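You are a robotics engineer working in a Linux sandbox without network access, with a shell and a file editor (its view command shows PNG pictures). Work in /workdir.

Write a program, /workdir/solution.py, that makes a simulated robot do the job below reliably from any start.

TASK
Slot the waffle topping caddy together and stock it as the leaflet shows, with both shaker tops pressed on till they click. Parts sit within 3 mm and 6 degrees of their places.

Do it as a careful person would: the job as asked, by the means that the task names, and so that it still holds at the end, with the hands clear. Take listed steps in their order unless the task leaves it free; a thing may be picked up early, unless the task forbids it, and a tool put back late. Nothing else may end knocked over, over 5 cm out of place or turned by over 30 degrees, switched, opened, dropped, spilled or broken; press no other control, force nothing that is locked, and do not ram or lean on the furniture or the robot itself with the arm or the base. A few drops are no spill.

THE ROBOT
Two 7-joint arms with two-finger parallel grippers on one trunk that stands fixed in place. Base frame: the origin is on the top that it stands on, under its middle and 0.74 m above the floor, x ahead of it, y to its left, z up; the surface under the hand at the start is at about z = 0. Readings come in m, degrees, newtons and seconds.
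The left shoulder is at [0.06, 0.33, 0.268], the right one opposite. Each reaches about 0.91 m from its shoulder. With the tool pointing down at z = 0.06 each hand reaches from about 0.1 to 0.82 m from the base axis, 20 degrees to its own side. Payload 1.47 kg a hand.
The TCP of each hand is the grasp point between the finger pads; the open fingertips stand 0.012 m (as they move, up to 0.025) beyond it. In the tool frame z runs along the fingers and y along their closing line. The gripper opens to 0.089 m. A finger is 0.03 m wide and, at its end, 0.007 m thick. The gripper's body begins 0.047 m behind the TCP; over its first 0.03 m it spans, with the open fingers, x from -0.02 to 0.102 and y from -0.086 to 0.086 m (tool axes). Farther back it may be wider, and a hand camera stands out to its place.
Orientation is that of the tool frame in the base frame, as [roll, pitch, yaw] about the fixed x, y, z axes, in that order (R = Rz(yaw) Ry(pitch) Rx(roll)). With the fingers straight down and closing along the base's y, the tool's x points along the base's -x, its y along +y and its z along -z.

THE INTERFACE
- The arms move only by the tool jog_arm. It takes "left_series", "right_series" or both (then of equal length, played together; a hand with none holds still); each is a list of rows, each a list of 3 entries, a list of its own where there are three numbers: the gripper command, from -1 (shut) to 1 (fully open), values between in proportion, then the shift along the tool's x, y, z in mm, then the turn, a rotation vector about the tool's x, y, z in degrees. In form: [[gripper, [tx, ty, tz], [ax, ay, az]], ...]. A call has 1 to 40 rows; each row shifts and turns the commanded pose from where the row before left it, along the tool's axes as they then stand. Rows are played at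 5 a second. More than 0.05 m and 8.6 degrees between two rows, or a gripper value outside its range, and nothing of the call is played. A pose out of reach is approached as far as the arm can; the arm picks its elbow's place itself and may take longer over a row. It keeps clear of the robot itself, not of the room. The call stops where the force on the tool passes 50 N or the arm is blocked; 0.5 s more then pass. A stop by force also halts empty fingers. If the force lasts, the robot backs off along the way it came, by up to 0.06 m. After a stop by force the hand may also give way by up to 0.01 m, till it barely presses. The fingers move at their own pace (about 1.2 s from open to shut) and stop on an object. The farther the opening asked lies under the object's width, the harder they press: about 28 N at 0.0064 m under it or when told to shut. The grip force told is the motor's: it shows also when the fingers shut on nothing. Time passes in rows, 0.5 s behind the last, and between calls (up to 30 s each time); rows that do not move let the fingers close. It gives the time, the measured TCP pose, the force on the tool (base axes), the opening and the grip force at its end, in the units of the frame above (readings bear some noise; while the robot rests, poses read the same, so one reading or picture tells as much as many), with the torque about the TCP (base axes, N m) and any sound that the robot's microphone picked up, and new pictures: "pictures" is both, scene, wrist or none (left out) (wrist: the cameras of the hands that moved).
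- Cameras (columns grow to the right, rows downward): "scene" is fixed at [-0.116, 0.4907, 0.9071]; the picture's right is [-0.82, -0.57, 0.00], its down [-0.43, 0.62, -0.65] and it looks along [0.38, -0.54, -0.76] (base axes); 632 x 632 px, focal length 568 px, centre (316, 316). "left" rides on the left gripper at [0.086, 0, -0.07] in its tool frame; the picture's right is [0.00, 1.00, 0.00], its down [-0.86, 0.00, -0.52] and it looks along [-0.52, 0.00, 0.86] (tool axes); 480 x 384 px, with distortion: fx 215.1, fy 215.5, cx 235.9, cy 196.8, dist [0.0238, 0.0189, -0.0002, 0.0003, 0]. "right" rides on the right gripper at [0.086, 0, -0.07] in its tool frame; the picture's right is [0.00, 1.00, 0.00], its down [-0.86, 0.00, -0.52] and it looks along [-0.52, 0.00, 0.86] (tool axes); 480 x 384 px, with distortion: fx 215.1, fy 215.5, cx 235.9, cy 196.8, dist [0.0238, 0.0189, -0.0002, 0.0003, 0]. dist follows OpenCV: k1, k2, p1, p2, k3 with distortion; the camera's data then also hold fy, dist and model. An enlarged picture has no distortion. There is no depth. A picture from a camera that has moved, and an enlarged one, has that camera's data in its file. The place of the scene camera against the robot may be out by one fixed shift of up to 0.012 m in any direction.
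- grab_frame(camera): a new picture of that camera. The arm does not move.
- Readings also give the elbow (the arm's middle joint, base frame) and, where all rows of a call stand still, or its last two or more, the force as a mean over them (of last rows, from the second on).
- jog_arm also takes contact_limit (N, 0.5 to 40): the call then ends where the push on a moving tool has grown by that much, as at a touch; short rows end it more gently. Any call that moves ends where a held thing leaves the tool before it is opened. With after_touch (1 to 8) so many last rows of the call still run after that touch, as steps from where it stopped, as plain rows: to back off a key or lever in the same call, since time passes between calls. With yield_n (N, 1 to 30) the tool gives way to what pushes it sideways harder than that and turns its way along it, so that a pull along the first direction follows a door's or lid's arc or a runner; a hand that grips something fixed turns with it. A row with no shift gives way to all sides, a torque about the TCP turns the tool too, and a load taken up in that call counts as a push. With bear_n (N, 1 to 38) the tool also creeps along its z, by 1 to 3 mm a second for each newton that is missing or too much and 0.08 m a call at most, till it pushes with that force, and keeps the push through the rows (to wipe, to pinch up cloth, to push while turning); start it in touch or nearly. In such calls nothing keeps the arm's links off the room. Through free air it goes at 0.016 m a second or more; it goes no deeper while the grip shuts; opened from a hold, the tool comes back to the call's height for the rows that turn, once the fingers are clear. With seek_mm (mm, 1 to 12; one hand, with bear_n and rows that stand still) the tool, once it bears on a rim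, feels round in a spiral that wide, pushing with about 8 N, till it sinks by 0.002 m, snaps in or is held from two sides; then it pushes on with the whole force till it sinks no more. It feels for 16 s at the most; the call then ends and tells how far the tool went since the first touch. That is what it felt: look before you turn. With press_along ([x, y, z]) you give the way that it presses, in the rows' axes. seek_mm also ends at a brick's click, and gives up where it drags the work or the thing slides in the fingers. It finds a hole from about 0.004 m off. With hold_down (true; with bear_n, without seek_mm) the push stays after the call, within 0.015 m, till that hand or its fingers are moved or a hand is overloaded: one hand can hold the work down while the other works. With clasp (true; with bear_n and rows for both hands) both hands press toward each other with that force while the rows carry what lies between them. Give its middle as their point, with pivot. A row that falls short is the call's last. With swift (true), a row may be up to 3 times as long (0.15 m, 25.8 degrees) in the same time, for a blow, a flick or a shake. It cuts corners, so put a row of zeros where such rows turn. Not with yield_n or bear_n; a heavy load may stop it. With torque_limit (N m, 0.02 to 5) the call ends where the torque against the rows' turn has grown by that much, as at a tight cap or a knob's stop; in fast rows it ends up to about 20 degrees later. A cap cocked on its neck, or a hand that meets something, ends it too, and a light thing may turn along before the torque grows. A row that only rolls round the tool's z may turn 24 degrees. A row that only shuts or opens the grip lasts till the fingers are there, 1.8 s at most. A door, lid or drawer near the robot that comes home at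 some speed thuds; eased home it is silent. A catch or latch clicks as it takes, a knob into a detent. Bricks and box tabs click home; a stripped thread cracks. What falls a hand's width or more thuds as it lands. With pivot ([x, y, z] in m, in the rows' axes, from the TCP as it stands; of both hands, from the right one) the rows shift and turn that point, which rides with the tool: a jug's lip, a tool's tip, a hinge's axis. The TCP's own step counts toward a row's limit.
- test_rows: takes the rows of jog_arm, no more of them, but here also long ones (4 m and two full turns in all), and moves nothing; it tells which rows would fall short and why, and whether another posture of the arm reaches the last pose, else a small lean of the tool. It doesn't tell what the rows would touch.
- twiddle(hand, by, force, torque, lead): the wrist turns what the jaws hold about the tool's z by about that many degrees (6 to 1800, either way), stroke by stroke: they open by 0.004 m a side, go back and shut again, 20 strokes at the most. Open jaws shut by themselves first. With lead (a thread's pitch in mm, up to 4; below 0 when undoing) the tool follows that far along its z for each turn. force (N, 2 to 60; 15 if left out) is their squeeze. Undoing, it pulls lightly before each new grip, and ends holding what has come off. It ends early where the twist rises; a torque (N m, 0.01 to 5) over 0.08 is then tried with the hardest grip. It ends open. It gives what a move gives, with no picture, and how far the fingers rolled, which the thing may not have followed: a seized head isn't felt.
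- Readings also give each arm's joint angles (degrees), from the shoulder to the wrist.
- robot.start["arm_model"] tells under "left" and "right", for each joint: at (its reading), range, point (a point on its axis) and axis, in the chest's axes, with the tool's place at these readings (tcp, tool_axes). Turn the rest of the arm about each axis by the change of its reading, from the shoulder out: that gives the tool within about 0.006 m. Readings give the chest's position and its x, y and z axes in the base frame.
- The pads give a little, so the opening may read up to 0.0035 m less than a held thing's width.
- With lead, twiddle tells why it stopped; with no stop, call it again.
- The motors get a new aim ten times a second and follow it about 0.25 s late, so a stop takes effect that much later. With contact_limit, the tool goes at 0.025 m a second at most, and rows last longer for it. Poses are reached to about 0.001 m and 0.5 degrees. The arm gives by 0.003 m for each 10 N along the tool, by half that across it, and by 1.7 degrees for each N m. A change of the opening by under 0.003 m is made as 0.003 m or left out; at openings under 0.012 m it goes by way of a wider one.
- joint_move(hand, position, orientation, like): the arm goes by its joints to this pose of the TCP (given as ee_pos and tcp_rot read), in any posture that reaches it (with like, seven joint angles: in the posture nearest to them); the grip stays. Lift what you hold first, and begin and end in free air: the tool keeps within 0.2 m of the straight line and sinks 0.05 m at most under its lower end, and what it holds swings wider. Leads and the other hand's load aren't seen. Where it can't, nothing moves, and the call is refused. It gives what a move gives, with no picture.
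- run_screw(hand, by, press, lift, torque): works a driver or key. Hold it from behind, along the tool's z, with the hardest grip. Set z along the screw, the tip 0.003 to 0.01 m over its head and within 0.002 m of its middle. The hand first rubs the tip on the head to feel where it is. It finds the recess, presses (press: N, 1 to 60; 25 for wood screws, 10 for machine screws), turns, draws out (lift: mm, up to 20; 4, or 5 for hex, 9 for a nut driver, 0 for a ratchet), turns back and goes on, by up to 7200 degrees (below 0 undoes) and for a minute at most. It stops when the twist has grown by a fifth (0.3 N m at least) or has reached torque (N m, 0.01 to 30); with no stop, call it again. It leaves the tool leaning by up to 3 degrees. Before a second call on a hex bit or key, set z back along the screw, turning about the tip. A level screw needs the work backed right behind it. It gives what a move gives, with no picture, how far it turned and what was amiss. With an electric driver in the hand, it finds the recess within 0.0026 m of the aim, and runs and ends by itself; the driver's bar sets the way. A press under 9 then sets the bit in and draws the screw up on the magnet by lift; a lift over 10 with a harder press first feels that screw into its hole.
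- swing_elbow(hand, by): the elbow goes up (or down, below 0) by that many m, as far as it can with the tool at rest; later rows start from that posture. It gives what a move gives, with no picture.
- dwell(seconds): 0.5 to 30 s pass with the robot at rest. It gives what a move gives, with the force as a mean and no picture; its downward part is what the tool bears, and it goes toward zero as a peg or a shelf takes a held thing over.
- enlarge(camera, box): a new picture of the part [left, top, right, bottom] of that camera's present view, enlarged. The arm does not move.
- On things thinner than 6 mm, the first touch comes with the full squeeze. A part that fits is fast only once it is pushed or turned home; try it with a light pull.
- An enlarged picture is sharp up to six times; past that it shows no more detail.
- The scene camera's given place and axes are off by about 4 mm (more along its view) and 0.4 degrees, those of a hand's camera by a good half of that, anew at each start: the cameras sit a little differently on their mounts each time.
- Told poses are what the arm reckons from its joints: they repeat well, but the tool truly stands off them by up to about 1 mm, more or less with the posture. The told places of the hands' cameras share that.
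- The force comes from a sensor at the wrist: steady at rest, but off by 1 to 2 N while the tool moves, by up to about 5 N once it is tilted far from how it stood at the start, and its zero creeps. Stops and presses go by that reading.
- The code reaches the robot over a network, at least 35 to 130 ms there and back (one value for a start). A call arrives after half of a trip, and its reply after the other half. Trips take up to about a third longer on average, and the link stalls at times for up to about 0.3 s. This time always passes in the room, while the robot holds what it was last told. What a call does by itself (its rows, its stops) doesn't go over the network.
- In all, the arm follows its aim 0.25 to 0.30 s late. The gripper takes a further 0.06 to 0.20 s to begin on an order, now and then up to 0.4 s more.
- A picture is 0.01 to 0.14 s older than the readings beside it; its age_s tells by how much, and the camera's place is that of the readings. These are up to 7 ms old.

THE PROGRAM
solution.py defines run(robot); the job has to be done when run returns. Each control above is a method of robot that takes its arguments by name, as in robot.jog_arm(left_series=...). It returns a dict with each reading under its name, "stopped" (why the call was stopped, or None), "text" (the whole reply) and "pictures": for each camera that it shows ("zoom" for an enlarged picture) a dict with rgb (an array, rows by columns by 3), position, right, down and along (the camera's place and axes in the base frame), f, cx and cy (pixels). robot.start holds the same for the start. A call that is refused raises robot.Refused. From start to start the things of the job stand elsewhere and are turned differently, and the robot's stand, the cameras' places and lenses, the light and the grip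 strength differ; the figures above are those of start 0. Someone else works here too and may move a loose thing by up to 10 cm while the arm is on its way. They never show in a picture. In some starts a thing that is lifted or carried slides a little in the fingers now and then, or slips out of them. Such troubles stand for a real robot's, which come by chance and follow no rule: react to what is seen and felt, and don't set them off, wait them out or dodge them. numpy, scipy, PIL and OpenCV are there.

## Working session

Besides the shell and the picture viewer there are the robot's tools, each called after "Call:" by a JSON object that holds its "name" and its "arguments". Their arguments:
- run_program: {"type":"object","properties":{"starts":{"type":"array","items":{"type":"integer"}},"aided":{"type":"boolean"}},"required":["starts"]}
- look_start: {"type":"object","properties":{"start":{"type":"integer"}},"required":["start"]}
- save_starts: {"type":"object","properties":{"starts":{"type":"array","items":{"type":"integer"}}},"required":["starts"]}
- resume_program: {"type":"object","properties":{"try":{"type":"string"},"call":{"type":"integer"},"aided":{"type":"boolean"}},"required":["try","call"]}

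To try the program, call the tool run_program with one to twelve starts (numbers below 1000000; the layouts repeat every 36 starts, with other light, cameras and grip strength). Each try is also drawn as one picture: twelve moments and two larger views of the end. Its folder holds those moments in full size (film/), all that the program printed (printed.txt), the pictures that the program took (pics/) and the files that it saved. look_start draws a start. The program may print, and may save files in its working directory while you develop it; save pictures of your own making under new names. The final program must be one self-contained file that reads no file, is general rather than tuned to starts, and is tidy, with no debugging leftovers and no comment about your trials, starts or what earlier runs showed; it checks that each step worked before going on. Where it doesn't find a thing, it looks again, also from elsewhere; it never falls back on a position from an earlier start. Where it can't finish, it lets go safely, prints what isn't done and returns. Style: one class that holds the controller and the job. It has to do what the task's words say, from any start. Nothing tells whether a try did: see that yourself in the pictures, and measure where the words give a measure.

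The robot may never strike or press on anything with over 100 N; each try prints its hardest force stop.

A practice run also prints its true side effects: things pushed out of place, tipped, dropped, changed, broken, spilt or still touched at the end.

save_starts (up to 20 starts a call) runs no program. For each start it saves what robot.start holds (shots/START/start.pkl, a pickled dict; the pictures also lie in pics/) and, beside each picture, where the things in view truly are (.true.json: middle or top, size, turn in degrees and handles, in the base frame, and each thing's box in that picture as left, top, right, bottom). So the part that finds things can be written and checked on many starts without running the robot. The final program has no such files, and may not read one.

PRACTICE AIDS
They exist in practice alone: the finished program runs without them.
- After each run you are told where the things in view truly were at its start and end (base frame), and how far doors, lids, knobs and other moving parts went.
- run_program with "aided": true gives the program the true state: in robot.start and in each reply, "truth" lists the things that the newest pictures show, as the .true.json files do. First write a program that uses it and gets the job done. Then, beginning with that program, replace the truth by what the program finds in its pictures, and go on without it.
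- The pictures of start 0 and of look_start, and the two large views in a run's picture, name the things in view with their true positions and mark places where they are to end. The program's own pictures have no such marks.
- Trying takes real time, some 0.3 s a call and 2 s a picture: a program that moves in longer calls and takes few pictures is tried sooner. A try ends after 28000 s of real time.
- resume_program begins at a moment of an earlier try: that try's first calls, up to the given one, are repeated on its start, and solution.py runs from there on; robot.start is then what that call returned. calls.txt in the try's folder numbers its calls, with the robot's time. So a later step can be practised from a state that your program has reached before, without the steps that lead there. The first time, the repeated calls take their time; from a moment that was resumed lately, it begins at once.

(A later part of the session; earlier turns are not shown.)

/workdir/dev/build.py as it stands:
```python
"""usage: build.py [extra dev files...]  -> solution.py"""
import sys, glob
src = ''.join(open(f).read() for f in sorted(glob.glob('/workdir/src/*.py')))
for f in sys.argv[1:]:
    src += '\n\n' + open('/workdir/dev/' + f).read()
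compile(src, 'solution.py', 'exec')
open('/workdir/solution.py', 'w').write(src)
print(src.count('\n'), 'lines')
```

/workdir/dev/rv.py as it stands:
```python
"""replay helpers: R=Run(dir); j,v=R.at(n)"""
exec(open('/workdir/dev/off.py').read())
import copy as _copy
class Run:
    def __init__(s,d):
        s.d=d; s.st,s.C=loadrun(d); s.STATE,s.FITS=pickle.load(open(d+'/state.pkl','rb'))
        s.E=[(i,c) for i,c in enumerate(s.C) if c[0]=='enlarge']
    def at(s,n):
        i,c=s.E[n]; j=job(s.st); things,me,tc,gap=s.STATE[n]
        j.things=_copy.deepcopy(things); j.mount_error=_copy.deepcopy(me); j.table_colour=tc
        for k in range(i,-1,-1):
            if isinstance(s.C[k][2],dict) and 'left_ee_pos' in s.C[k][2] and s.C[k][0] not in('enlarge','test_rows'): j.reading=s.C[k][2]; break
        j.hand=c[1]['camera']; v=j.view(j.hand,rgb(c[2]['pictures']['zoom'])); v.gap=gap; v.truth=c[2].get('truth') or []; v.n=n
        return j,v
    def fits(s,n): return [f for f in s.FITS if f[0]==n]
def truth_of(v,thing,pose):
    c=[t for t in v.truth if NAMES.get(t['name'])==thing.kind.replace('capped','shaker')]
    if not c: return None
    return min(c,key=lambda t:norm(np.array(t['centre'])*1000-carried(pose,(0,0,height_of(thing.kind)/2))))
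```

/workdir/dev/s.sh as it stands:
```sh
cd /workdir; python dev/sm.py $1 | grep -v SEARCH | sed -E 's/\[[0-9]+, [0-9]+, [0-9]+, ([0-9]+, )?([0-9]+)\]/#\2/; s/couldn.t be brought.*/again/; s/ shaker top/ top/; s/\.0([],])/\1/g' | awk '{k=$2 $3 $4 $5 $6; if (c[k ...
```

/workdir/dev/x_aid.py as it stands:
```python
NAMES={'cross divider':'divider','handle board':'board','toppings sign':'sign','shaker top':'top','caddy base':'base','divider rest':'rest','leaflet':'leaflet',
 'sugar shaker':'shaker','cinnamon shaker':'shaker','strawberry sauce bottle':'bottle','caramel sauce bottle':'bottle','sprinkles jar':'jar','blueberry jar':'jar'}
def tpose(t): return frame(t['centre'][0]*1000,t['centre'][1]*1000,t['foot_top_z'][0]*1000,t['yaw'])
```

Call:
{"name": "run_program", "arguments": {"starts": [120,121,122,123,124,125,126,127], "aided": true}}

```text
start 120: the program ran to its end; ended at 1143 s after 739 calls; force stops 0; side effects: none; picture: runs/042_start120/film.png
truly, at the start (base frame, m): cross divider middle [0.211, 0.395, 0.028], turned -117.0 degrees; cross divider middle [0.26, 0.369, 0.028], turned -117.0 degrees; handle board middle [0.309, 0.344, 0.072], turned -117.0 degrees; toppings sign middle [0.415, 0.263, 0.022], turned -103.0 degrees; sugar shaker middle [0.318, -0.356, 0.043], turned -32.0 degrees; cinnamon shaker middle [0.14, -0.203, 0.043], turned 45.0 degrees; strawberry sauce bottle middle [0.394, -0.258, 0.065], turned 86.0 degrees; caramel sauce bottle middle [0.269, -0.187, 0.065], turned -180.0 degrees; sprinkles jar middle [0.239, -0.114, 0.044], turned 150.0 degrees; blueberry jar middle [0.427, 0.062, 0.044], turned 130.0 degrees; shaker top middle [0.371, -0.115, 0.009], turned -128.0 degrees; shaker top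 middle [0.143, 0.045, 0.009], turned 42.0 degrees; leaflet middle [0.601, -0.188, 0.133], turned -96.0 degrees; divider rest middle [0.26, 0.369, 0.011], turned -117.0 degrees; caddy base middle [0.294, 0.063, 0.024], turned -90.0 degrees; scrap tray middle [0.402, 0.629, 0.015], turned -90.0 degrees
truly, at the end (base frame, m): cross divider middle [0.295, 0.096, 0.031], turned 0.0 degrees; cross divider middle [0.295, 0.031, 0.031], turned 0.0 degrees; handle board middle [0.295, 0.063, 0.075], turned 90.0 degrees; toppings sign middle [0.295, 0.064, 0.15], turned 90.0 degrees; sugar shaker middle [0.264, 0.129, 0.051], turned 147.0 degrees; cinnamon shaker middle [0.263, 0.0, 0.051], turned -150.0 degrees; strawberry sauce bottle middle [0.325, 0.128, 0.073], turned 144.0 degrees; caramel sauce bottle middle [0.327, -0.002, 0.073], turned -65.0 degrees; sprinkles jar middle [0.264, 0.063, 0.052], turned 59.0 degrees; blueberry jar middle [0.327, 0.063, 0.052], turned 145.0 degrees; shaker top middle [0.264, 0.129, 0.092], turned -176.0 degrees; shaker top middle [0.263, 0.0, 0.092], turned 164.0 degrees

start 121: the program ran to its end; ended at 2179 s after 1337 calls; force stops 1, the hardest at 66 N; side effects: none; picture: runs/042_start121/film.png
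truly, at the start (base frame, m): cross divider middle [0.251, 0.159, 0.028], turned -82.0 degrees; cross divider middle [0.305, 0.167, 0.028], turned -82.0 degrees; handle board middle [0.36, 0.174, 0.072], turned -82.0 degrees; toppings sign middle [0.111, -0.029, 0.022], turned -86.0 degrees; sugar shaker middle [0.232, -0.443, 0.043], turned 107.0 degrees; cinnamon shaker middle [0.335, -0.321, 0.043], turned 68.0 degrees; strawberry sauce bottle middle [0.414, -0.332, 0.065], turned -83.0 degrees; caramel sauce bottle middle [0.421, -0.079, 0.065], turned 174.0 degrees; sprinkles jar middle [0.069, -0.489, 0.044], turned 104.0 degrees; blueberry jar middle [0.422, -0.462, 0.044], turned 136.0 degrees; shaker top middle [0.087, -0.141, 0.009], turned 179.0 degrees; shaker top middle [0.435, -0.191, 0.009], turned -27.0 degrees; leaflet middle [0.587, -0.438, 0.133], turned -93.0 degrees; caddy base middle [0.268, -0.141, 0.024], turned -93.0 degrees; divider rest middle [0.305, 0.167, 0.011], turned -82.0 degrees
truly, at the end (base frame, m): cross divider middle [0.269, -0.109, 0.031], turned -3.0 degrees; cross divider middle [0.267, -0.173, 0.031], turned -3.0 degrees; handle board middle [0.268, -0.141, 0.075], turned -93.0 degrees; toppings sign middle [0.106, -0.132, 0.009], turned -112.0 degrees; sugar shaker middle [0.241, -0.074, 0.051], turned -45.0 degrees; cinnamon shaker middle [0.233, -0.205, 0.051], turned -70.0 degrees; strawberry sauce bottle middle [0.303, -0.077, 0.073], turned 110.0 degrees; caramel sauce bottle middle [0.297, -0.207, 0.073], turned 70.0 degrees; sprinkles jar middle [0.236, -0.139, 0.052], turned 8.0 degrees; blueberry jar middle [0.3, -0.142, 0.052], turned -171.0 degrees; shaker top middle [0.233, -0.205, 0.092], turned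 72.0 degrees; shaker top middle [0.241, -0.074, 0.092], turned 107.0 degrees
Stopped, as all attempts with the sign failed. Not done: sign.

start 122: the program ran to its end; ended at 198 s after 127 calls; force stops 0; side effects: none; picture: runs/042_start122/film.png
truly, at the start (base frame, m): cross divider middle [0.318, 0.31, 0.028], turned -105.0 degrees; cross divider middle [0.371, 0.296, 0.028], turned -105.0 degrees; handle board middle [0.424, 0.281, 0.072], turned -105.0 degrees; toppings sign middle [0.129, 0.033, 0.022], turned 9.0 degrees; sugar shaker middle [0.321, -0.217, 0.043], turned 16.0 degrees; cinnamon shaker middle [0.392, -0.032, 0.043], turned 62.0 degrees; strawberry sauce bottle middle [0.275, -0.138, 0.065], turned -83.0 degrees; caramel sauce bottle middle [0.403, -0.155, 0.065], turned -48.0 degrees; sprinkles jar middle [0.415, -0.365, 0.044], turned -42.0 degrees; blueberry jar middle [0.2, -0.316, 0.044], turned 112.0 degrees; shaker top middle [0.08, -0.168, 0.009], turned 73.0 degrees; shaker top middle [0.212, -0.214, 0.009], turned 124.0 degrees; leaflet middle [0.582, -0.282, 0.133], turned -92.0 degrees; divider rest middle [0.371, 0.296, 0.011], turned -105.0 degrees; caddy base middle [0.26, 0.01, 0.024], turned -92.0 degrees
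truly, at the end (base frame, m): cross divider middle [0.318, 0.31, 0.028], turned -105.0 degrees; cross divider middle [0.371, 0.296, 0.028], turned -105.0 degrees; handle board middle [0.424, 0.281, 0.072], turned -105.0 degrees; toppings sign middle [0.129, 0.033, 0.022], turned 9.0 degrees; sugar shaker middle [0.321, -0.217, 0.043], turned 16.0 degrees; cinnamon shaker middle [0.392, -0.032, 0.043], turned 62.0 degrees; strawberry sauce bottle middle [0.275, -0.138, 0.065], turned -83.0 degrees; caramel sauce bottle middle [0.403, -0.155, 0.065], turned -48.0 degrees; sprinkles jar middle [0.415, -0.365, 0.044], turned -42.0 degrees; blueberry jar middle [0.2, -0.316, 0.044], turned 112.0 degrees; shaker top middle [0.08, -0.168, 0.009], turned 73.0 degrees; shaker top middle [0.212, -0.214, 0.009], turned 124.0 degrees
Stopped, as not found: sprinkles jar, sugar shaker. Not done: first divider, second divider, board, blueberry jar, strawberry bottle, caramel bottle, sprinkles jar, sugar shaker, cinnamon shaker, first shaker top, second shaker top, sign.

start 123: the program ran to its end; ended at 287 s after 198 calls; force stops 0; side effects: none; picture: runs/042_start123/film.png
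truly, at the start (base frame, m): cross divider middle [0.295, 0.441, 0.028], turned -86.0 degrees; cross divider middle [0.349, 0.445, 0.028], turned -86.0 degrees; handle board middle [0.404, 0.449, 0.072], turned -86.0 degrees; toppings sign middle [0.019, 0.178, 0.022], turned -152.0 degrees; sugar shaker middle [0.384, -0.075, 0.043], turned -42.0 degrees; cinnamon shaker middle [0.135, 0.205, 0.043], turned -2.0 degrees; strawberry sauce bottle middle [0.25, -0.202, 0.065], turned -77.0 degrees; caramel sauce bottle middle [0.449, 0.162, 0.065], turned 75.0 degrees; sprinkles jar middle [0.296, 0.011, 0.044], turned 100.0 degrees; blueberry jar middle [0.16, 0.015, 0.044], turned 129.0 degrees; shaker top middle [0.366, -0.202, 0.009], turned -177.0 degrees; shaker top middle [0.385, -0.312, 0.009], turned 110.0 degrees; leaflet middle [0.609, -0.028, 0.133], turned -85.0 degrees; divider rest middle [0.349, 0.445, 0.011], turned -86.0 degrees; caddy base middle [0.285, 0.165, 0.024], turned -86.0 degrees; scrap tray middle [0.354, 0.736, 0.015], turned -86.0 degrees
truly, at the end (base frame, m): cross divider middle [0.284, 0.196, 0.011], turned -127.0 degrees; cross divider middle [0.349, 0.445, 0.028], turned -86.0 degrees; handle board middle [0.404, 0.449, 0.072], turned -86.0 degrees; toppings sign middle [0.019, 0.178, 0.022], turned -152.0 degrees; sugar shaker middle [0.384, -0.075, 0.043], turned -42.0 degrees; cinnamon shaker middle [0.135, 0.205, 0.043], turned -2.0 degrees; strawberry sauce bottle middle [0.25, -0.202, 0.065], turned -77.0 degrees; caramel sauce bottle middle [0.449, 0.162, 0.065], turned 75.0 degrees; sprinkles jar middle [0.296, 0.011, 0.044], turned 100.0 degrees; blueberry jar middle [0.16, 0.015, 0.044], turned 129.0 degrees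; shaker top middle [0.366, -0.202, 0.009], turned -177.0 degrees; shaker top middle [0.385, -0.312, 0.009], turned 110.0 degrees
Stopped, as all attempts with the first divider failed. Not done: first divider, second divider, board, blueberry jar, strawberry bottle, caramel bottle, sprinkles jar, sugar shaker, cinnamon shaker, first shaker top, second shaker top, sign.

start 124: the program ran to its end; ended at 1837 s after 1233 calls; force stops 0; side effects: none; picture: runs/042_start124/film.png
truly, at the start (base frame, m): cross divider middle [0.297, 0.326, 0.028], turned -94.0 degrees; cross divider middle [0.351, 0.322, 0.028], turned -94.0 degrees; handle board middle [0.406, 0.318, 0.072], turned -94.0 degrees; toppings sign middle [0.158, 0.222, 0.022], turned 120.0 degrees; sugar shaker middle [0.431, 0.038, 0.043], turned 148.0 degrees; cinnamon shaker middle [0.487, 0.133, 0.043], turned -58.0 degrees; strawberry sauce bottle middle [0.257, -0.119, 0.065], turned 5.0 degrees; caramel sauce bottle middle [0.405, -0.118, 0.065], turned 3.0 degrees; sprinkles jar middle [0.234, -0.215, 0.044], turned -82.0 degrees; blueberry jar middle [0.322, -0.274, 0.044], turned 45.0 degrees; shaker top middle [0.44, -0.261, 0.009], turned -165.0 degrees; shaker top middle [0.189, 0.083, 0.009], turned -13.0 degrees; leaflet middle [0.637, -0.214, 0.133], turned -90.0 degrees; divider rest middle [0.351, 0.322, 0.011], turned -94.0 degrees; caddy base middle [0.306, 0.069, 0.024], turned -90.0 degrees; scrap tray middle [0.421, 0.633, 0.015], turned -90.0 degrees
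truly, at the end (base frame, m): cross divider middle [0.307, 0.102, 0.031], turned 180.0 degrees; cross divider middle [0.306, 0.037, 0.031], turned 180.0 degrees; handle board middle [0.307, 0.069, 0.075], turned -90.0 degrees; toppings sign middle [0.307, 0.069, 0.15], turned -91.0 degrees; sugar shaker middle [0.276, 0.134, 0.051], turned -33.0 degrees; cinnamon shaker middle [0.276, 0.006, 0.051], turned -102.0 degrees; strawberry sauce bottle middle [0.338, 0.135, 0.073], turned -36.0 degrees; caramel sauce bottle middle [0.338, 0.004, 0.073], turned -33.0 degrees; sprinkles jar middle [0.275, 0.07, 0.052], turned -171.0 degrees; blueberry jar middle [0.338, 0.069, 0.052], turned 59.0 degrees; shaker top middle [0.276, 0.006, 0.092], turned 0.0 degrees; shaker top middle [0.276, 0.134, 0.092], turned -67.0 degrees

start 125: the program ran to its end; ended at 2249 s after 1409 calls; force stops 0; side effects: none; picture: runs/042_start125/film.png
truly, at the start (base frame, m): cross divider middle [0.226, 0.203, 0.028], turned -96.0 degrees; cross divider middle [0.28, 0.197, 0.028], turned -96.0 degrees; handle board middle [0.335, 0.191, 0.072], turned -96.0 degrees; toppings sign middle [0.114, -0.103, 0.022], turned -24.0 degrees; sugar shaker middle [0.095, -0.197, 0.043], turned -17.0 degrees; cinnamon shaker middle [0.306, -0.5, 0.043], turned 157.0 degrees; strawberry sauce bottle middle [0.388, -0.275, 0.065], turned 136.0 degrees; caramel sauce bottle middle [0.231, -0.259, 0.065], turned -77.0 degrees; sprinkles jar middle [0.383, -0.41, 0.044], turned 111.0 degrees; blueberry jar middle [0.437, -0.016, 0.044], turned 102.0 degrees; shaker top middle [-0.011, -0.174, 0.009], turned 90.0 degrees; shaker top middle [-0.012, -0.418, 0.009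], turned 178.0 degrees; leaflet middle [0.539, -0.464, 0.133], turned -95.0 degrees; divider rest middle [0.28, 0.197, 0.011], turned -96.0 degrees; caddy base middle [0.253, -0.101, 0.024], turned -95.0 degrees
truly, at the end (base frame, m): cross divider middle [0.257, -0.068, 0.031], turned 175.0 degrees; cross divider middle [0.251, -0.134, 0.031], turned -5.0 degrees; handle board middle [0.255, -0.102, 0.075], turned -95.0 degrees; toppings sign middle [0.116, -0.121, 0.009], turned 10.0 degrees; sugar shaker middle [0.229, -0.033, 0.051], turned -32.0 degrees; cinnamon shaker middle [0.217, -0.163, 0.051], turned 17.0 degrees; strawberry sauce bottle middle [0.29, -0.039, 0.073], turned 87.0 degrees; caramel sauce bottle middle [0.279, -0.169, 0.073], turned 8.0 degrees; sprinkles jar middle [0.221, -0.098, 0.052], turned -176.0 degrees; blueberry jar middle [0.285, -0.105, 0.052], turned 142.0 degrees; shaker top middle [0.217, -0.163, 0.092], turned 54.0 degrees; shaker top middle [0.229, -0.033, 0.092], turned 99.0 degrees
Stopped, as all attempts with the sign failed. Not done: sign.

start 126: the program ran to its end; ended at 1125 s after 758 calls; force stops 0; side effects: none; picture: runs/042_start126/film.png
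truly, at the start (base frame, m): cross divider middle [0.227, 0.249, 0.028], turned -95.0 degrees; cross divider middle [0.282, 0.243, 0.028], turned -95.0 degrees; handle board middle [0.337, 0.238, 0.072], turned -95.0 degrees; toppings sign middle [0.17, 0.076, 0.022], turned 109.0 degrees; sugar shaker middle [0.38, -0.406, 0.043], turned -60.0 degrees; cinnamon shaker middle [0.196, -0.409, 0.043], turned 151.0 degrees; strawberry sauce bottle middle [0.476, -0.27, 0.065], turned 179.0 degrees; caramel sauce bottle middle [0.112, -0.243, 0.065], turned -72.0 degrees; sprinkles jar middle [0.348, -0.207, 0.044], turned 158.0 degrees; blueberry jar middle [0.45, -0.185, 0.044], turned -117.0 degrees; shaker top middle [0.416, -0.03, 0.009], turned 3.0 degrees; shaker top middle [0.198, -0.167, 0.009], turned 159.0 degrees; leaflet middle [0.652, -0.325, 0.133], turned -88.0 degrees; divider rest middle [0.282, 0.243, 0.011], turned -95.0 degrees; caddy base middle [0.307, -0.059, 0.024], turned -88.0 degrees
truly, at the end (base frame, m): cross divider middle [0.307, -0.026, 0.031], turned -178.0 degrees; cross divider middle [0.31, -0.091, 0.031], turned -178.0 degrees; handle board middle [0.308, -0.058, 0.075], turned -88.0 degrees; toppings sign middle [0.308, -0.059, 0.15], turned 92.0 degrees; sugar shaker middle [0.275, 0.006, 0.051], turned 137.0 degrees; cinnamon shaker middle [0.28, -0.125, 0.051], turned 3.0 degrees; strawberry sauce bottle middle [0.336, 0.008, 0.073], turned 122.0 degrees; caramel sauce bottle middle [0.341, -0.122, 0.073], turned -129.0 degrees; sprinkles jar middle [0.276, -0.06, 0.052], turned -40.0 degrees; blueberry jar middle [0.34, -0.058, 0.052], turned -166.0 degrees; shaker top middle [0.275, 0.006, 0.092], turned -142.0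 degrees; shaker top middle [0.28, -0.125, 0.092], turned 41.0 degrees

start 127: the program ran to its end; ended at 1601 s after 1126 calls; force stops 0; side effects: none; picture: runs/042_start127/film.png
truly, at the start (base frame, m): cross divider middle [0.334, 0.395, 0.028], turned -123.0 degrees; cross divider middle [0.38, 0.365, 0.028], turned -123.0 degrees; handle board middle [0.426, 0.336, 0.072], turned -123.0 degrees; toppings sign middle [0.223, 0.332, 0.022], turned 118.0 degrees; sugar shaker middle [0.475, 0.092, 0.043], turned 94.0 degrees; cinnamon shaker middle [0.251, -0.129, 0.043], turned -129.0 degrees; strawberry sauce bottle middle [0.218, -0.296, 0.065], turned 53.0 degrees; caramel sauce bottle middle [0.395, -0.116, 0.065], turned -68.0 degrees; sprinkles jar middle [0.379, -0.236, 0.044], turned 88.0 degrees; blueberry jar middle [0.483, -0.109, 0.044], turned 24.0 degrees; shaker top middle [0.201, 0.218, 0.009], turned -163.0 degrees; shaker top middle [0.146, 0.032, 0.009], turned -39.0 degrees; caddy base middle [0.297, 0.056, 0.024], turned -90.0 degrees; divider rest middle [0.38, 0.365, 0.011], turned -123.0 degrees; leaflet middle [0.631, -0.224, 0.133], turned -90.0 degrees
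truly, at the end (base frame, m): cross divider middle [0.299, 0.088, 0.031], turned -180.0 degrees; cross divider middle [0.299, 0.022, 0.031], turned 0.0 degrees; handle board middle [0.299, 0.055, 0.075], turned 90.0 degrees; toppings sign middle [0.299, 0.054, 0.15], turned -90.0 degrees; sugar shaker middle [0.268, 0.118, 0.051], turned -81.0 degrees; cinnamon shaker middle [0.268, -0.01, 0.051], turned 124.0 degrees; strawberry sauce bottle middle [0.33, 0.121, 0.073], turned -18.0 degrees; caramel sauce bottle middle [0.33, -0.01, 0.073], turned 35.0 degrees; sprinkles jar middle [0.268, 0.055, 0.052], turned -75.0 degrees; blueberry jar middle [0.331, 0.055, 0.052], turned 159.0 degrees; shaker top middle [0.268, -0.01, 0.092], turned 61.0 degrees; shaker top middle [0.268, 0.118, 0.092], turned -166.0 degrees
```

```bash
cd /workdir && python dev/build.py && bash dev/s.sh 042 | grep -v EXAMINE | cut -c1-260 | head -120; cut -c1-170 runs/042_start122/log.txt | head -60; ls runs/042_start122 runs/042_start122/pics | head -30; cat dev/v2.py
```

```text
1814 lines
== 042_start120 done 14 taps 0 1133 s ['1475']
   460 TROUBLE DROPPED strawberry bottle tip=True
   590 TROUBLE DROPPED caramel bottle tip=False
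   620 FREE caramel bottle
   674 TROUBLE the caramel bottle again
   929 TROUBLE DROPPED first top tip=False
   cros -0.5,0.0 z8 | cros -0.5,-0.0 z8 | hand 0,0.0 z8 | topp -1,0.0 z128 | suga -1,0.3 z8 | cinn -2,-0.7 z8 | stra 0,-1.3 z8 | cara 0,0.7 z8 | spri -0,0.3 z8 | blue 0,0.7 z8 | shak -1,0.3 z83 | shak -2,-0.7 z83
== 042_start121 done 14 taps 0 2167 s ['3060']
   451 TROUBLE DROPPED strawberry bottle tip=False
   519 FREE strawberry bottle
   572 TROUBLE the strawberry bottle again
   628 FREE caramel bottle
   665 TROUBLE DROPPED caramel bottle tip=True
   696 FREE caramel bottle
   719 TROUBLE the caramel bottle has moved
   722 FREE caramel bottle
   778 TROUBLE the caramel bottle again
   1171 TROUBLE DROPPED sign tip=True
   1217 FREE sign
   1233 FREE-DRAG sign [-37, -16]
   1233 TROUBLE the sign again
   1268 FREE sign
   1294 FREE-DRAG sign [-12, -16]
   1294 TROUBLE the sign again
   1346 FREE sign
   1370 FREE-DRAG sign [8, 19]
   1370 TROUBLE the sign again
   1416 FREE sign
   1440 FREE-DRAG sign [-8, -19]
   1440 TROUBLE the sign again
   1490 FREE sign
   1516 FREE-DRAG sign [8, 19]
   1516 TROUBLE the sign again
   1589 FREE-DRAG sign [-12, -16]
   1656 FREE-DRAG sign [12, 16]
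   1728 FREE-DRAG sign [-12, -16]
   1804 FREE-DRAG sign [12, 16]
   1876 FREE-DRAG sign [-16, -12]
   1950 FREE-DRAG sign [16, 12]
   2021 FREE-DRAG sign [-16, -12]
   2098 FREE-DRAG sign [16, 12]
   2167 FREE-DRAG sign [-18, -8]
   PRINT Stopped, as all attempts with the sign failed. Not done: sign.
== 042_start122 done 0 taps 0 116 s ['248']
   PRINT Stopped, as not found: sprinkles jar, sugar shaker. Not done: first divider, second divider, board, blueberry jar, strawberr
== 042_start123 done 0 taps 0 281 s ['355']
   230 TROUBLE DROPPED first divider tip=False
   266 FREE first divider
   266 TROUBLE the first divider again
   267 FREE first divider
   267 TROUBLE the first divider again
   268 FREE first divider
   268 TROUBLE the first divider again
   269 FREE first divider
   269 TROUBLE the first divider again
   271 FREE first divider
   271 TROUBLE the first divider again
   PRINT Stopped, as all attempts with the first divider failed. Not done: first divider, second divider, board, blueberry jar, straw
== 042_start124 done 16 taps 1 1827 s ['2639']
   347 TROUBLE DROPPED board tip=False
   387 FREE board
   415   move {} ['heard: thud'] [0.2, -0.2, -0.1] 370.2 stopped in row 14 (left hand): the held thing left the tool; the commanded p
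   415 TROUBLE the board slipped out of the left hand
   444 FREE board
   492 TROUBLE the board again
   670 TROUBLE the caramel bottle slipped out of the right hand
   710 FREE caramel bottle
   765   move {} ['heard: thud'] [0.5, -1, 0.3] 114.0 stopped in row 18 (left hand): the held thing left the tool; the commanded po
   765 TROUBLE the caramel bottle slipped out of the left hand
   796 FREE caramel bottle
   848   move {} ['heard: thud'] [-0.6, -0.8, 0.5] 149.1 stopped in row 15 (left hand): the held thing left the tool; the commanded p
   848 TROUBLE the caramel bottle slipped out of the left hand
   1172 TROUBLE the cinnamon shaker has moved
   1247 TROUBLE DROPPED cinnamon shaker tip=False
   1508 TROUBLE DROPPED first top tip=True
   1553 FREE first top
   1601 TROUBLE the first top again
   cros -0.5,1.0 z8 | cros -0.5,-0.0 z8 | hand 0,1.0 z8 | topp 0,1.0 z128 | suga 0,1.3 z8 | cinn -2,1.3 z8 | stra -1,0.7 z8 | cara 0,0.7 z8 | spri -1,0.3 z8 | blue 0,0.7 z8 | shak -2,1.3 z83 | shak 0,1.3 z83
== 042_start125 done 13 taps 0 2238 s ['3489']
   311 TROUBLE DROPPED first divider tip=False
   361 FREE first divider
   421 TROUBLE the first divider again
   679 TROUBLE the strawberry bottle isn't in its place
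   796 TROUBLE the sprinkles jar has moved
   935 TROUBLE DROPPED sugar shaker tip=True
   1241 TROUBLE DROPPED sign tip=False
   1272 FREE sign
   1292 FREE-DRAG sign [84, -31]
   1292 TROUBLE the sign again
   1339 FREE sign
   1363 FREE-DRAG sign [7, 19]
   1363 TROUBLE the sign again
   1414 FREE sign
   1438 FREE-DRAG sign [-11, -16]
   1438 TROUBLE the sign again
   1486 FREE sign
   1510 FREE-DRAG sign [12, 16]
   1510 TROUBLE the sign again
   1557 FREE sign
   1580 FREE-DRAG sign [-12, -16]
   1580 TROUBLE the sign again
   1659 FREE-DRAG sign [12, 16]
   1733 FREE-DRAG sign [-12, -16]
   1806 FREE-DRAG sign [7, 19]
   1877 FREE-DRAG sign [-12, -16]
   1950 FREE-DRAG sign [12, 16]
   2020 FREE-DRAG sign [-12, -16]
   2092 FREE-DRAG sign [12, 16]
   2165 FREE-DRAG sign [-15, -13]
   2238 FREE-DRAG sign [15, 13]
   PRINT Stopped, as all attempts with the sign failed. Not done: sign.
== 042_start126 done 17 taps 1 1115 s ['1482']
   395 TROUBLE DROPPED blueberry jar tip=False
   634 TROUBLE DROPPED sprinkles jar tip=False
   674 FREE sprinkles jar
   718 TROUBLE the sprinkles jar again
   918 TROUBLE DROPPED first top tip=False
   cros -0.5,0.2 z8 | cros -0.4,0.9 z8 | hand -1,0.0 z8 | topp 0,0.0 z128 | suga -1.1,0.6 z8 | cinn -0,1.0 z8 | stra -1,-1.0 z8 | cara -0.9,-0.5 z8 | spri -0.1,-0.7 z8 | blue 0.1,0.7 z8 | shak -1.1,0.6 z83 | shak -0,1.0 z83
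== 042_start127 done 17 taps 4 1590 s ['2332']
   313 TROUBLE DROPPED second divider tip=False
53  #12 r see base q0.93 d [-1.1, -0.5, -0.9] [0.0, 0.0, -0.3] err [1.4, -3.7, 0.9] -0.3
65  #13 l see board q0.56 d [0.5, 2.4, 1.8] [0.0, 0.0, -1.2] err [0.5, 2.0, -1.8] -0.2
67  #14 l see first divider q0.76 d [0.3, -0.4, 1.9] [0.0, 0.0, -1.2] err [-0.2, 2.3, -1.9] -0.2
70  #15 l see second divider q0.76 d [2.0, 2.2, 1.6] [0.0, 0.0, -1.2] err [0.9, 2.4, -1.6] -0.2
81  #16 r see blueberry jar q0.42 d [-0.9, 3.1, 0.0] [0.0, 0.0, 0.0] err [1.4, -3.0, 0.5]
83  #17 r see strawberry bottle q0.44 d [-0.8, 0.8, -0.5] [0.0, 0.0, 0.0] err [0.6, -3.3, 0.4]
86  #18 r see caramel bottle q0.37 d [1.2, 4.3, 1.6] [0.0, 0.0, 0.0] err [1.7, -2.8, -1.6]
89  #19 r see cinnamon shaker q0.50 d [-3.2, 3.0, -0.5] [0.0, 0.0, 0.0] err [1.1, -3.0, 0.5]
92  #20 r see sign q0.69 d [-0.1, 1.3, -2.8] [0.0, 0.0, 1.3] err [1.2, -2.9, 2.8] 0.3
101  #21 l see sugar shaker q0.02 d [-3.7, 4.0, 0.4] [0.0, 0.0, 0.0] err [706.0, -324.9, -0.4]
104  #22 l see sugar shaker q0.06 d [-5.0, 10.7, -2.7] [0.0, 0.0, 0.0] err [612.4, -97.5, 0.6]
113  #23 r see first shaker top q1.00 d [-1.4, -0.8, -5.2] [0.0, 0.0, 0.0] err [-1.2, -3.2, 5.7]
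116  #24 r see second shaker top q1.00 d [-4.5, -3.4, -5.4] [0.0, 0.0, 0.0] err [-0.4, -3.5, 5.9]
PRINT Stopped, as not found: sprinkles jar, sugar shaker. Not done: first divider, second divider, board, blueberry jar, strawberry bottle, caramel bottle, sprinkles jar,
WALL 248 {'jog_arm': (2, 3), 'joint_move': (76, 197), 'enlarge': (49, 29)}
runs/042_start122:
calls.txt
ex.pkl
film
film.png
log.txt
pics
printed.txt
rec.pkl
solution.py
state.pkl

runs/042_start122/pics:
000_left.json
000_left.png
000_right.json
000_right.png
000_scene.json
000_scene.png
008_zoom.json
008_zoom.png
010_zoom.json
010_zoom.png
012_zoom.json
012_zoom.png
015_zoom.json
015_zoom.png
022_zoom.json
022_zoom.png
024_zoom.json
"""v2.py RUN n n n ... : overlay of the fits"""
exec(open('/workdir/dev/rv.py').read())
R=Run('/workdir/runs/'+sys.argv[1]); ims=[]
for a in sys.argv[2:]:
    if '_' in a: R=Run('/workdir/runs/'+a); continue
    n=int(a); j,v=R.at(n); F=R.fits(n)
    if not F: ims.append(cv2.putText(v.rgb.astype(np.uint8).copy(),f'#{n}',(4,14),0,.5,(255,255,0),1)); continue
    _,name,p0,spread,about,p,q=F[-1]; th=j.things[name]
    ims.append(draw(j,v,th,p,f'#{n} {name} q{q:.2f}'))
print(ims[0].shape); sheet([cv2.resize(i,(640,512)) for i in ims],3 if len(ims)>4 else 2)
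```

```bash
cd /workdir && cat dev/rv.py && python dev/v2.py 042_start122 4 5 6 7 8 18
```

```text
"""replay helpers: R=Run(dir); j,v=R.at(n)"""
exec(open('/workdir/dev/off.py').read())
import copy as _copy
class Run:
    def __init__(s,d):
        s.d=d; s.st,s.C=loadrun(d); s.STATE,s.FITS=pickle.load(open(d+'/state.pkl','rb'))
        s.E=[(i,c) for i,c in enumerate(s.C) if c[0]=='enlarge']
    def at(s,n):
        i,c=s.E[n]; j=job(s.st); things,me,tc,gap=s.STATE[n]
        j.things=_copy.deepcopy(things); j.mount_error=_copy.deepcopy(me); j.table_colour=tc
        for k in range(i,-1,-1):
            if isinstance(s.C[k][2],dict) and 'left_ee_pos' in s.C[k][2] and s.C[k][0] not in('enlarge','test_rows'): j.reading=s.C[k][2]; break
        j.hand=c[1]['camera']; v=j.view(j.hand,rgb(c[2]['pictures']['zoom'])); v.gap=gap; v.truth=c[2].get('truth') or []; v.n=n
        return j,v
    def fits(s,n): return [f for f in s.FITS if f[0]==n]
def truth_of(v,thing,pose):
    c=[t for t in v.truth if NAMES.get(t['name'])==thing.kind.replace('capped','shaker')]
    if not c: return None
    return min(c,key=lambda t:norm(np.array(t['centre'])*1000-carried(pose,(0,0,height_of(thing.kind)/2))))
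(384, 480, 3)
```

View /workdir/tmp/a.png

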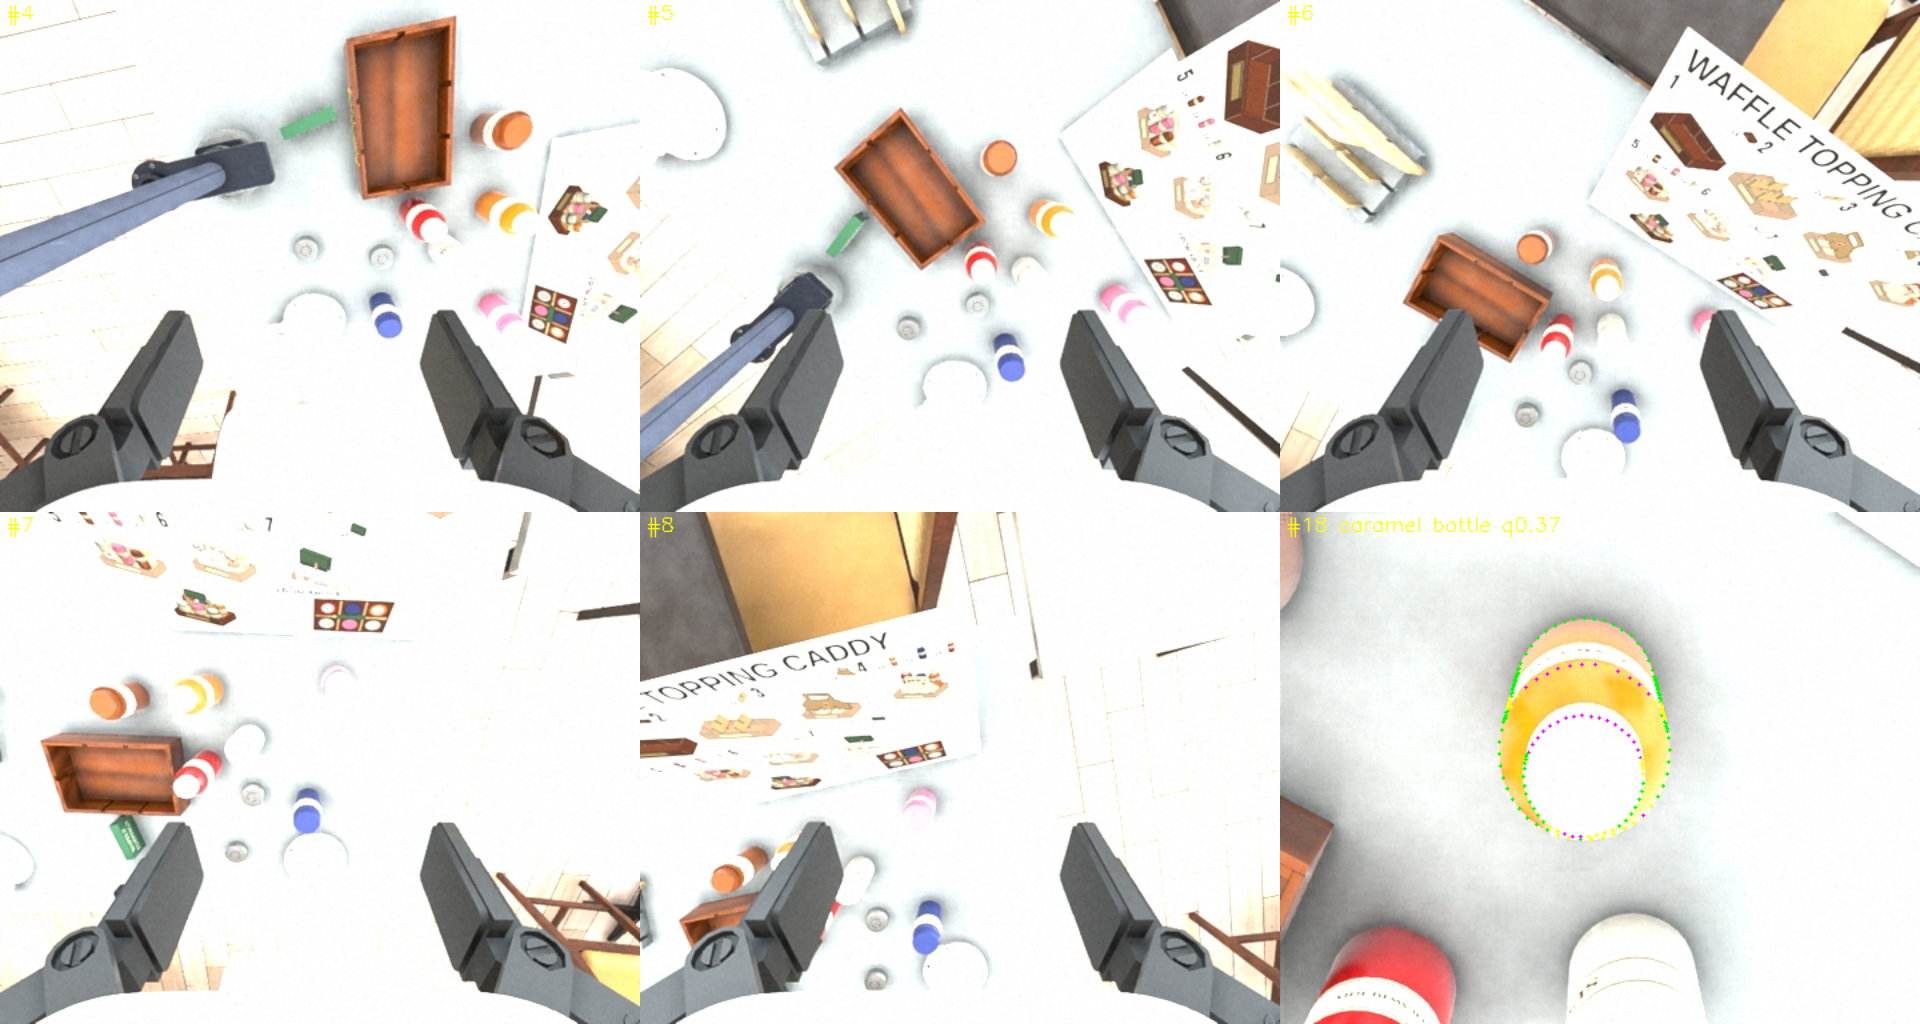

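```bash
cd /workdir && ls shots | tr '\n' ' '; cat dev/off.py; cat > dev/bright.py <<'EOF'
import glob, cv2, numpy as np, re, json
out={}
for d in glob.glob('/workdir/runs/*_start*')+glob.glob('/workdir/shots/*'):
    s=int(re.findall(r'(\d+)$',d)[0])
    if s in out: continue
    r=[]
    for c in ('left','right','scene'):
        f=glob.glob(d+f'/pics/*_{c}.png')
        if not f: break
        im=cv2.imread(sorted(f)[0])
        roi=im[120:330,170:310] if c!='scene' else im[250:420,200:450]
        r.append(np.median(roi.reshape(-1,3),0).mean())
    else: out[s]=r
print(len(out))
L=sorted(out,key=lambda s:-max(out[s][:2]))
print([(s,*map(int,out[s])) for s in L[:25]]); print([(s,*map(int,out[s])) for s in L[-12:]])
print(np.percentile([max(v[:2]) for v in out.values()],[5,25,50,75,95]))
EOF
python dev/bright.py
```

```text
0 1 10 11 12 13 14 15 16 17 18 19 2 20 21 22 23 24 25 26 27 28 29 3 30 31 32 33 34 35 4 5 6 7 8 9 """offline helpers"""
import sys; sys.path.insert(0,"/workdir/dev")
import sys,os,glob,pickle,subprocess,numpy as np,cv2,types
from PIL import Image
np.set_printoptions(precision=2,suppress=True,linewidth=200)
src=''.join(open(f).read() for f in sorted(glob.glob('/workdir/src/*.py')))
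exec(compile(src,'/workdir/tmp/built.py','exec'),globals()); open('/workdir/tmp/built.py','w').write(src)
exec(open('/workdir/dev/x_aid.py').read(),globals())
COL={'base':'brown','divider':'wood','board':'wood','sign':'green','cinnamon':'brown','strawberry':'red','caramel':'orange','sprinkles':'pink','blueberry':'blue'}
def loadrun(d):
    st,C=pickle.load(open(d+'/rec.pkl','rb'))
    F=sorted(glob.glob(d+'/pics/*.png'),key=lambda f:int(f.split('/')[-1].split('_')[0]))
    for h in st['pictures']: st['pictures'][h]['rgb']=np.array(Image.open(f'{d}/pics/000_{h}.png').convert('RGB'))
    F=[f for f in F if not f.split('/')[-1].startswith('000')]; k=0
    for c in C:
        if isinstance(c[2],dict) and c[2].get('pictures'):
            for p in c[2]['pictures'].values():
                if k<len(F): p['file']=F[k]
                k+=1
    return st,C
def rgb(p):
    p=dict(p); p['rgb']=np.array(Image.open(p['file']).convert('RGB')); return p
def job(st,cls=None):
    return (cls or CaddyJob)(types.SimpleNamespace(start=st))
def draw(j,v,thing,pose,tag='',lowest=0):
    im=v.rgb.astype(np.uint8).copy(); m=thing.kind!='top' and j.measure(v,thing,pose,1.5)
    if thing.kind=='top':
        a=np.arange(0,6.28,.1); cv2.polylines(im,[j.pixels(v,carried(inverse(j.camera(v))@pose,np.c_[9.1*np.cos(a),9.1*np.sin(a),0*a+17])).round().astype(np.int32)],True,(0,255,0))
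    if m:
        sup=(m.strength*np.exp(-(m.offset/max(.4*m.scale,.9))**2/2)).max(1)
        for p,s in zip(m.at,sup): cv2.circle(im,(int(round(p[0])),int(round(p[1]))),1,(0,255,0) if s>.4 else (255,255,0) if s>.15 else (255,0,255),-1)
    cv2.putText(im,tag,(4,14),0,.5,(255,255,0),1); return im
def sheet(ims,cols,out='/workdir/tmp/a.png',scale=1):
    ims=list(ims)
    while len(ims)%cols: ims.append(ims[0]*0)
    im=np.vstack([np.hstack(ims[i:i+cols]) for i in range(0,len(ims),cols)])
    if scale!=1: im=cv2.resize(im,None,fx=scale,fy=scale,interpolation=cv2.INTER_AREA)
    Image.fromarray(im).save(out)
120
[(122, 159, 253, 92), (73, 203, 127, 97), (124, 137, 195, 110), (100, 110, 192, 123), (2, 189, 163, 135), (49, 187, 124, 134), (102, 159, 184, 123), (51, 170, 183, 103), (40, 181, 156, 116), (97, 179, 169, 148), (6, 178, 151, 115), (111, 177, 162, 143), (15, 168, 176, 102), (54, 128, 175, 105), (26, 151, 174, 87), (52, 173, 141, 108), (110, 173, 164, 141), (116, 146, 172, 72), (24, 171, 158, 106), (30, 170, 118, 97), (11, 150, 169, 123), (117, 168, 168, 106), (18, 153, 168, 112), (37, 168, 143, 106), (45, 118, 166, 112)]
[(63, 134, 124, 107), (112, 134, 130, 129), (104, 124, 133, 96), (0, 129, 133, 96), (87, 114, 132, 111), (62, 118, 131, 123), (127, 126, 128, 123), (34, 119, 128, 105), (43, 127, 123, 89), (21, 127, 120, 112), (80, 120, 118, 96), (105, 116, 119, 103)]
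[130.85       141.33333333 152.         163.75       184.5       ]
```

Call:
{"name": "save_starts", "arguments": {"starts": [1000,1001,1002,1003,1004,1005,1006,1007,1008,1009,1010,1011,1012,1013,1014,1015,1016,1017,1018,1019]}}

```text
shots/1000: start.pkl, pics/000_scene.true.json, pics/000_right.true.json, pics/000_left.true.json
shots/1001: start.pkl, pics/000_scene.true.json, pics/000_right.true.json, pics/000_left.true.json
shots/1002: start.pkl, pics/000_scene.true.json, pics/000_right.true.json, pics/000_left.true.json
shots/1003: start.pkl, pics/000_scene.true.json, pics/000_right.true.json, pics/000_left.true.json
shots/1004: start.pkl, pics/000_scene.true.json, pics/000_right.true.json, pics/000_left.true.json
shots/1005: start.pkl, pics/000_scene.true.json, pics/000_right.true.json, pics/000_left.true.json
shots/1006: start.pkl, pics/000_scene.true.json, pics/000_right.true.json, pics/000_left.true.json
shots/1007: start.pkl, pics/000_scene.true.json, pics/000_right.true.json, pics/000_left.true.json
shots/1008: start.pkl, pics/000_scene.true.json, pics/000_right.true.json, pics/000_left.true.json
shots/1009: start.pkl, pics/000_scene.true.json, pics/000_right.true.json, pics/000_left.true.json
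shots/1010: start.pkl, pics/000_scene.true.json, pics/000_right.true.json, pics/000_left.true.json
shots/1011: start.pkl, pics/000_scene.true.json, pics/000_right.true.json, pics/000_left.true.json
shots/1012: start.pkl, pics/000_scene.true.json, pics/000_right.true.json, pics/000_left.true.json
shots/1013: start.pkl, pics/000_scene.true.json, pics/000_right.true.json, pics/000_left.true.json
shots/1014: start.pkl, pics/000_scene.true.json, pics/000_right.true.json, pics/000_left.true.json
shots/1015: start.pkl, pics/000_scene.true.json, pics/000_right.true.json, pics/000_left.true.json
shots/1016: start.pkl, pics/000_scene.true.json, pics/000_right.true.json, pics/000_left.true.json
shots/1017: start.pkl, pics/000_scene.true.json, pics/000_right.true.json, pics/000_left.true.json
shots/1018: start.pkl, pics/000_scene.true.json, pics/000_right.true.json, pics/000_left.true.json
shots/1019: start.pkl, pics/000_scene.true.json, pics/000_right.true.json, pics/000_left.true.json
```

```bash
cd /workdir && python dev/bright.py; python - <<'EOF'
import cv2,numpy as np
ims=[cv2.resize(cv2.imread(f'/workdir/runs/042_start122/pics/000_{c}.png'),(480,384)) for c in ('left','right','scene')]
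ims+=[cv2.imread(f'/workdir/runs/042_start122/pics/{c}_zoom.png') for c in ('010','012','015')]
cv2.imwrite('/workdir/tmp/a.png',np.vstack([np.hstack(ims[:3]),np.hstack(ims[3:])]))
EOF
cat runs/042_start122/pics/000_right.json | head -c 900
```

```text
140
[(122, 159, 253, 92), (73, 203, 127, 97), (124, 137, 195, 110), (100, 110, 192, 123), (2, 189, 163, 135), (49, 187, 124, 134), (102, 159, 184, 123), (51, 170, 183, 103), (40, 181, 156, 116), (97, 179, 169, 148), (6, 178, 151, 115), (111, 177, 162, 143), (15, 168, 176, 102), (54, 128, 175, 105), (26, 151, 174, 87), (52, 173, 141, 108), (110, 173, 164, 141), (116, 146, 172, 72), (24, 171, 158, 106), (30, 170, 118, 97), (11, 150, 169, 123), (117, 168, 168, 106), (18, 153, 168, 112), (37, 168, 143, 106), (1006, 166, 142, 114)]
[(112, 134, 130, 129), (104, 124, 133, 96), (0, 129, 133, 96), (87, 114, 132, 111), (62, 118, 131, 123), (1003, 129, 118, 115), (127, 126, 128, 123), (34, 119, 128, 105), (43, 127, 123, 89), (21, 127, 120, 112), (80, 120, 118, 96), (105, 116, 119, 103)]
[130.93333333 141.33333333 150.83333333 161.83333333 183.06666667]
{"position": [0.3413, -0.1748, 0.3391], "right": [0.0022, 1.0, 0.0008], "down": [0.8559, -0.0022, 0.517], "along": [0.517, -0.0004, -0.8559], "f": 215.1, "cx": 235.9, "cy": 196.8, "fy": 215.5, "dist": [0.0238, 0.0189, -0.0002, 0.0003, 0], "model": "radial", "age_s": 0.097}
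```

View /workdir/tmp/a.png

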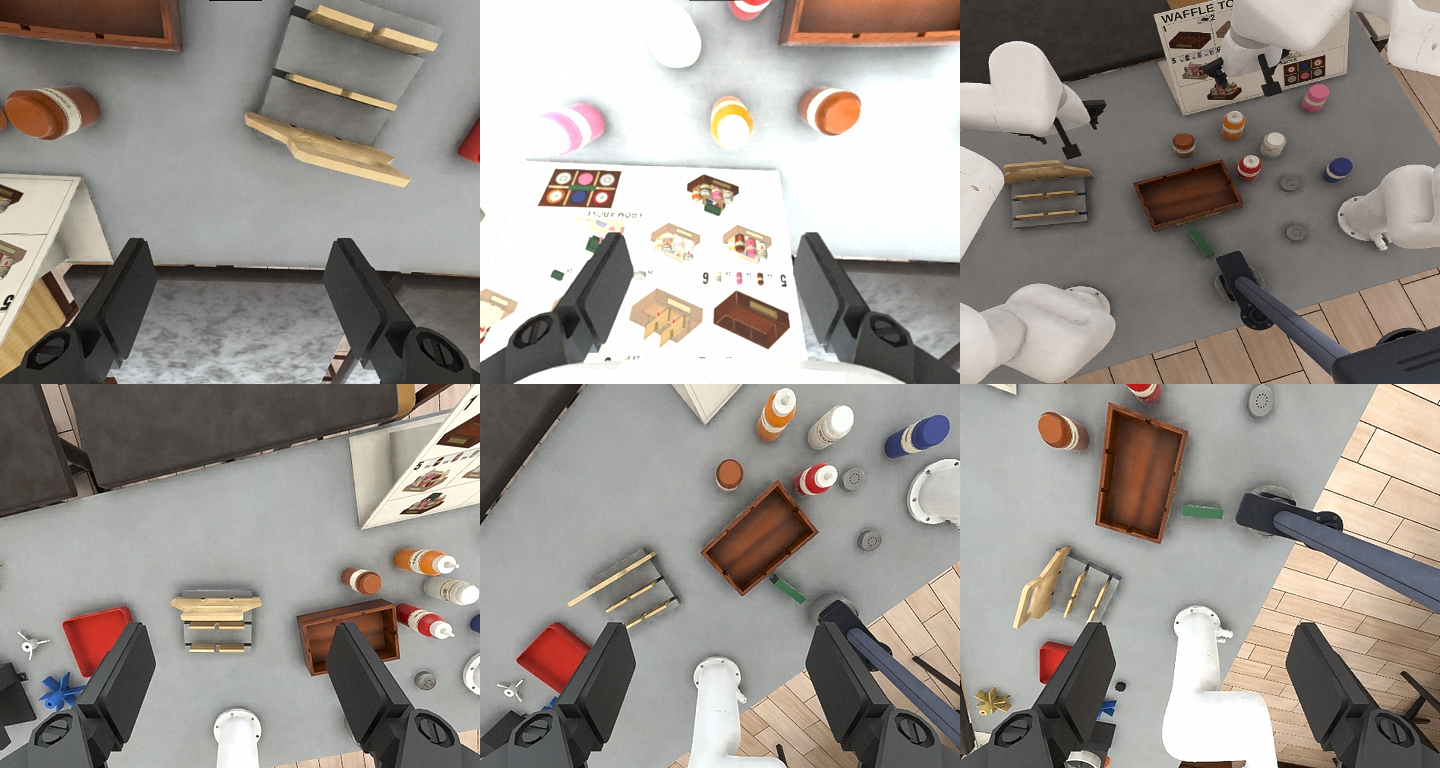

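Call:
{"name": "save_starts", "arguments": {"starts": [1020,1021,1022,1023,1024,1025,1026,1027,1028,1029,1030,1031,1032,1033,1034,1035,1036,1037,1038,1039]}}

```text
shots/1020: start.pkl, pics/000_scene.true.json, pics/000_right.true.json, pics/000_left.true.json
shots/1021: start.pkl, pics/000_scene.true.json, pics/000_right.true.json, pics/000_left.true.json
shots/1022: start.pkl, pics/000_scene.true.json, pics/000_right.true.json, pics/000_left.true.json
shots/1023: start.pkl, pics/000_scene.true.json, pics/000_right.true.json, pics/000_left.true.json
shots/1024: start.pkl, pics/000_scene.true.json, pics/000_right.true.json, pics/000_left.true.json
shots/1025: start.pkl, pics/000_scene.true.json, pics/000_right.true.json, pics/000_left.true.json
shots/1026: start.pkl, pics/000_scene.true.json, pics/000_right.true.json, pics/000_left.true.json
shots/1027: start.pkl, pics/000_scene.true.json, pics/000_right.true.json, pics/000_left.true.json
shots/1028: start.pkl, pics/000_scene.true.json, pics/000_right.true.json, pics/000_left.true.json
shots/1029: start.pkl, pics/000_scene.true.json, pics/000_right.true.json, pics/000_left.true.json
shots/1030: start.pkl, pics/000_scene.true.json, pics/000_right.true.json, pics/000_left.true.json
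shots/1031: start.pkl, pics/000_scene.true.json, pics/000_right.true.json, pics/000_left.true.json
shots/1032: start.pkl, pics/000_scene.true.json, pics/000_right.true.json, pics/000_left.true.json
shots/1033: start.pkl, pics/000_scene.true.json, pics/000_right.true.json, pics/000_left.true.json
shots/1034: start.pkl, pics/000_scene.true.json, pics/000_right.true.json, pics/000_left.true.json
shots/1035: start.pkl, pics/000_scene.true.json, pics/000_right.true.json, pics/000_left.true.json
shots/1036: start.pkl, pics/000_scene.true.json, pics/000_right.true.json, pics/000_left.true.json
shots/1037: start.pkl, pics/000_scene.true.json, pics/000_right.true.json, pics/000_left.true.json
shots/1038: start.pkl, pics/000_scene.true.json, pics/000_right.true.json, pics/000_left.true.json
shots/1039: start.pkl, pics/000_scene.true.json, pics/000_right.true.json, pics/000_left.true.json
```

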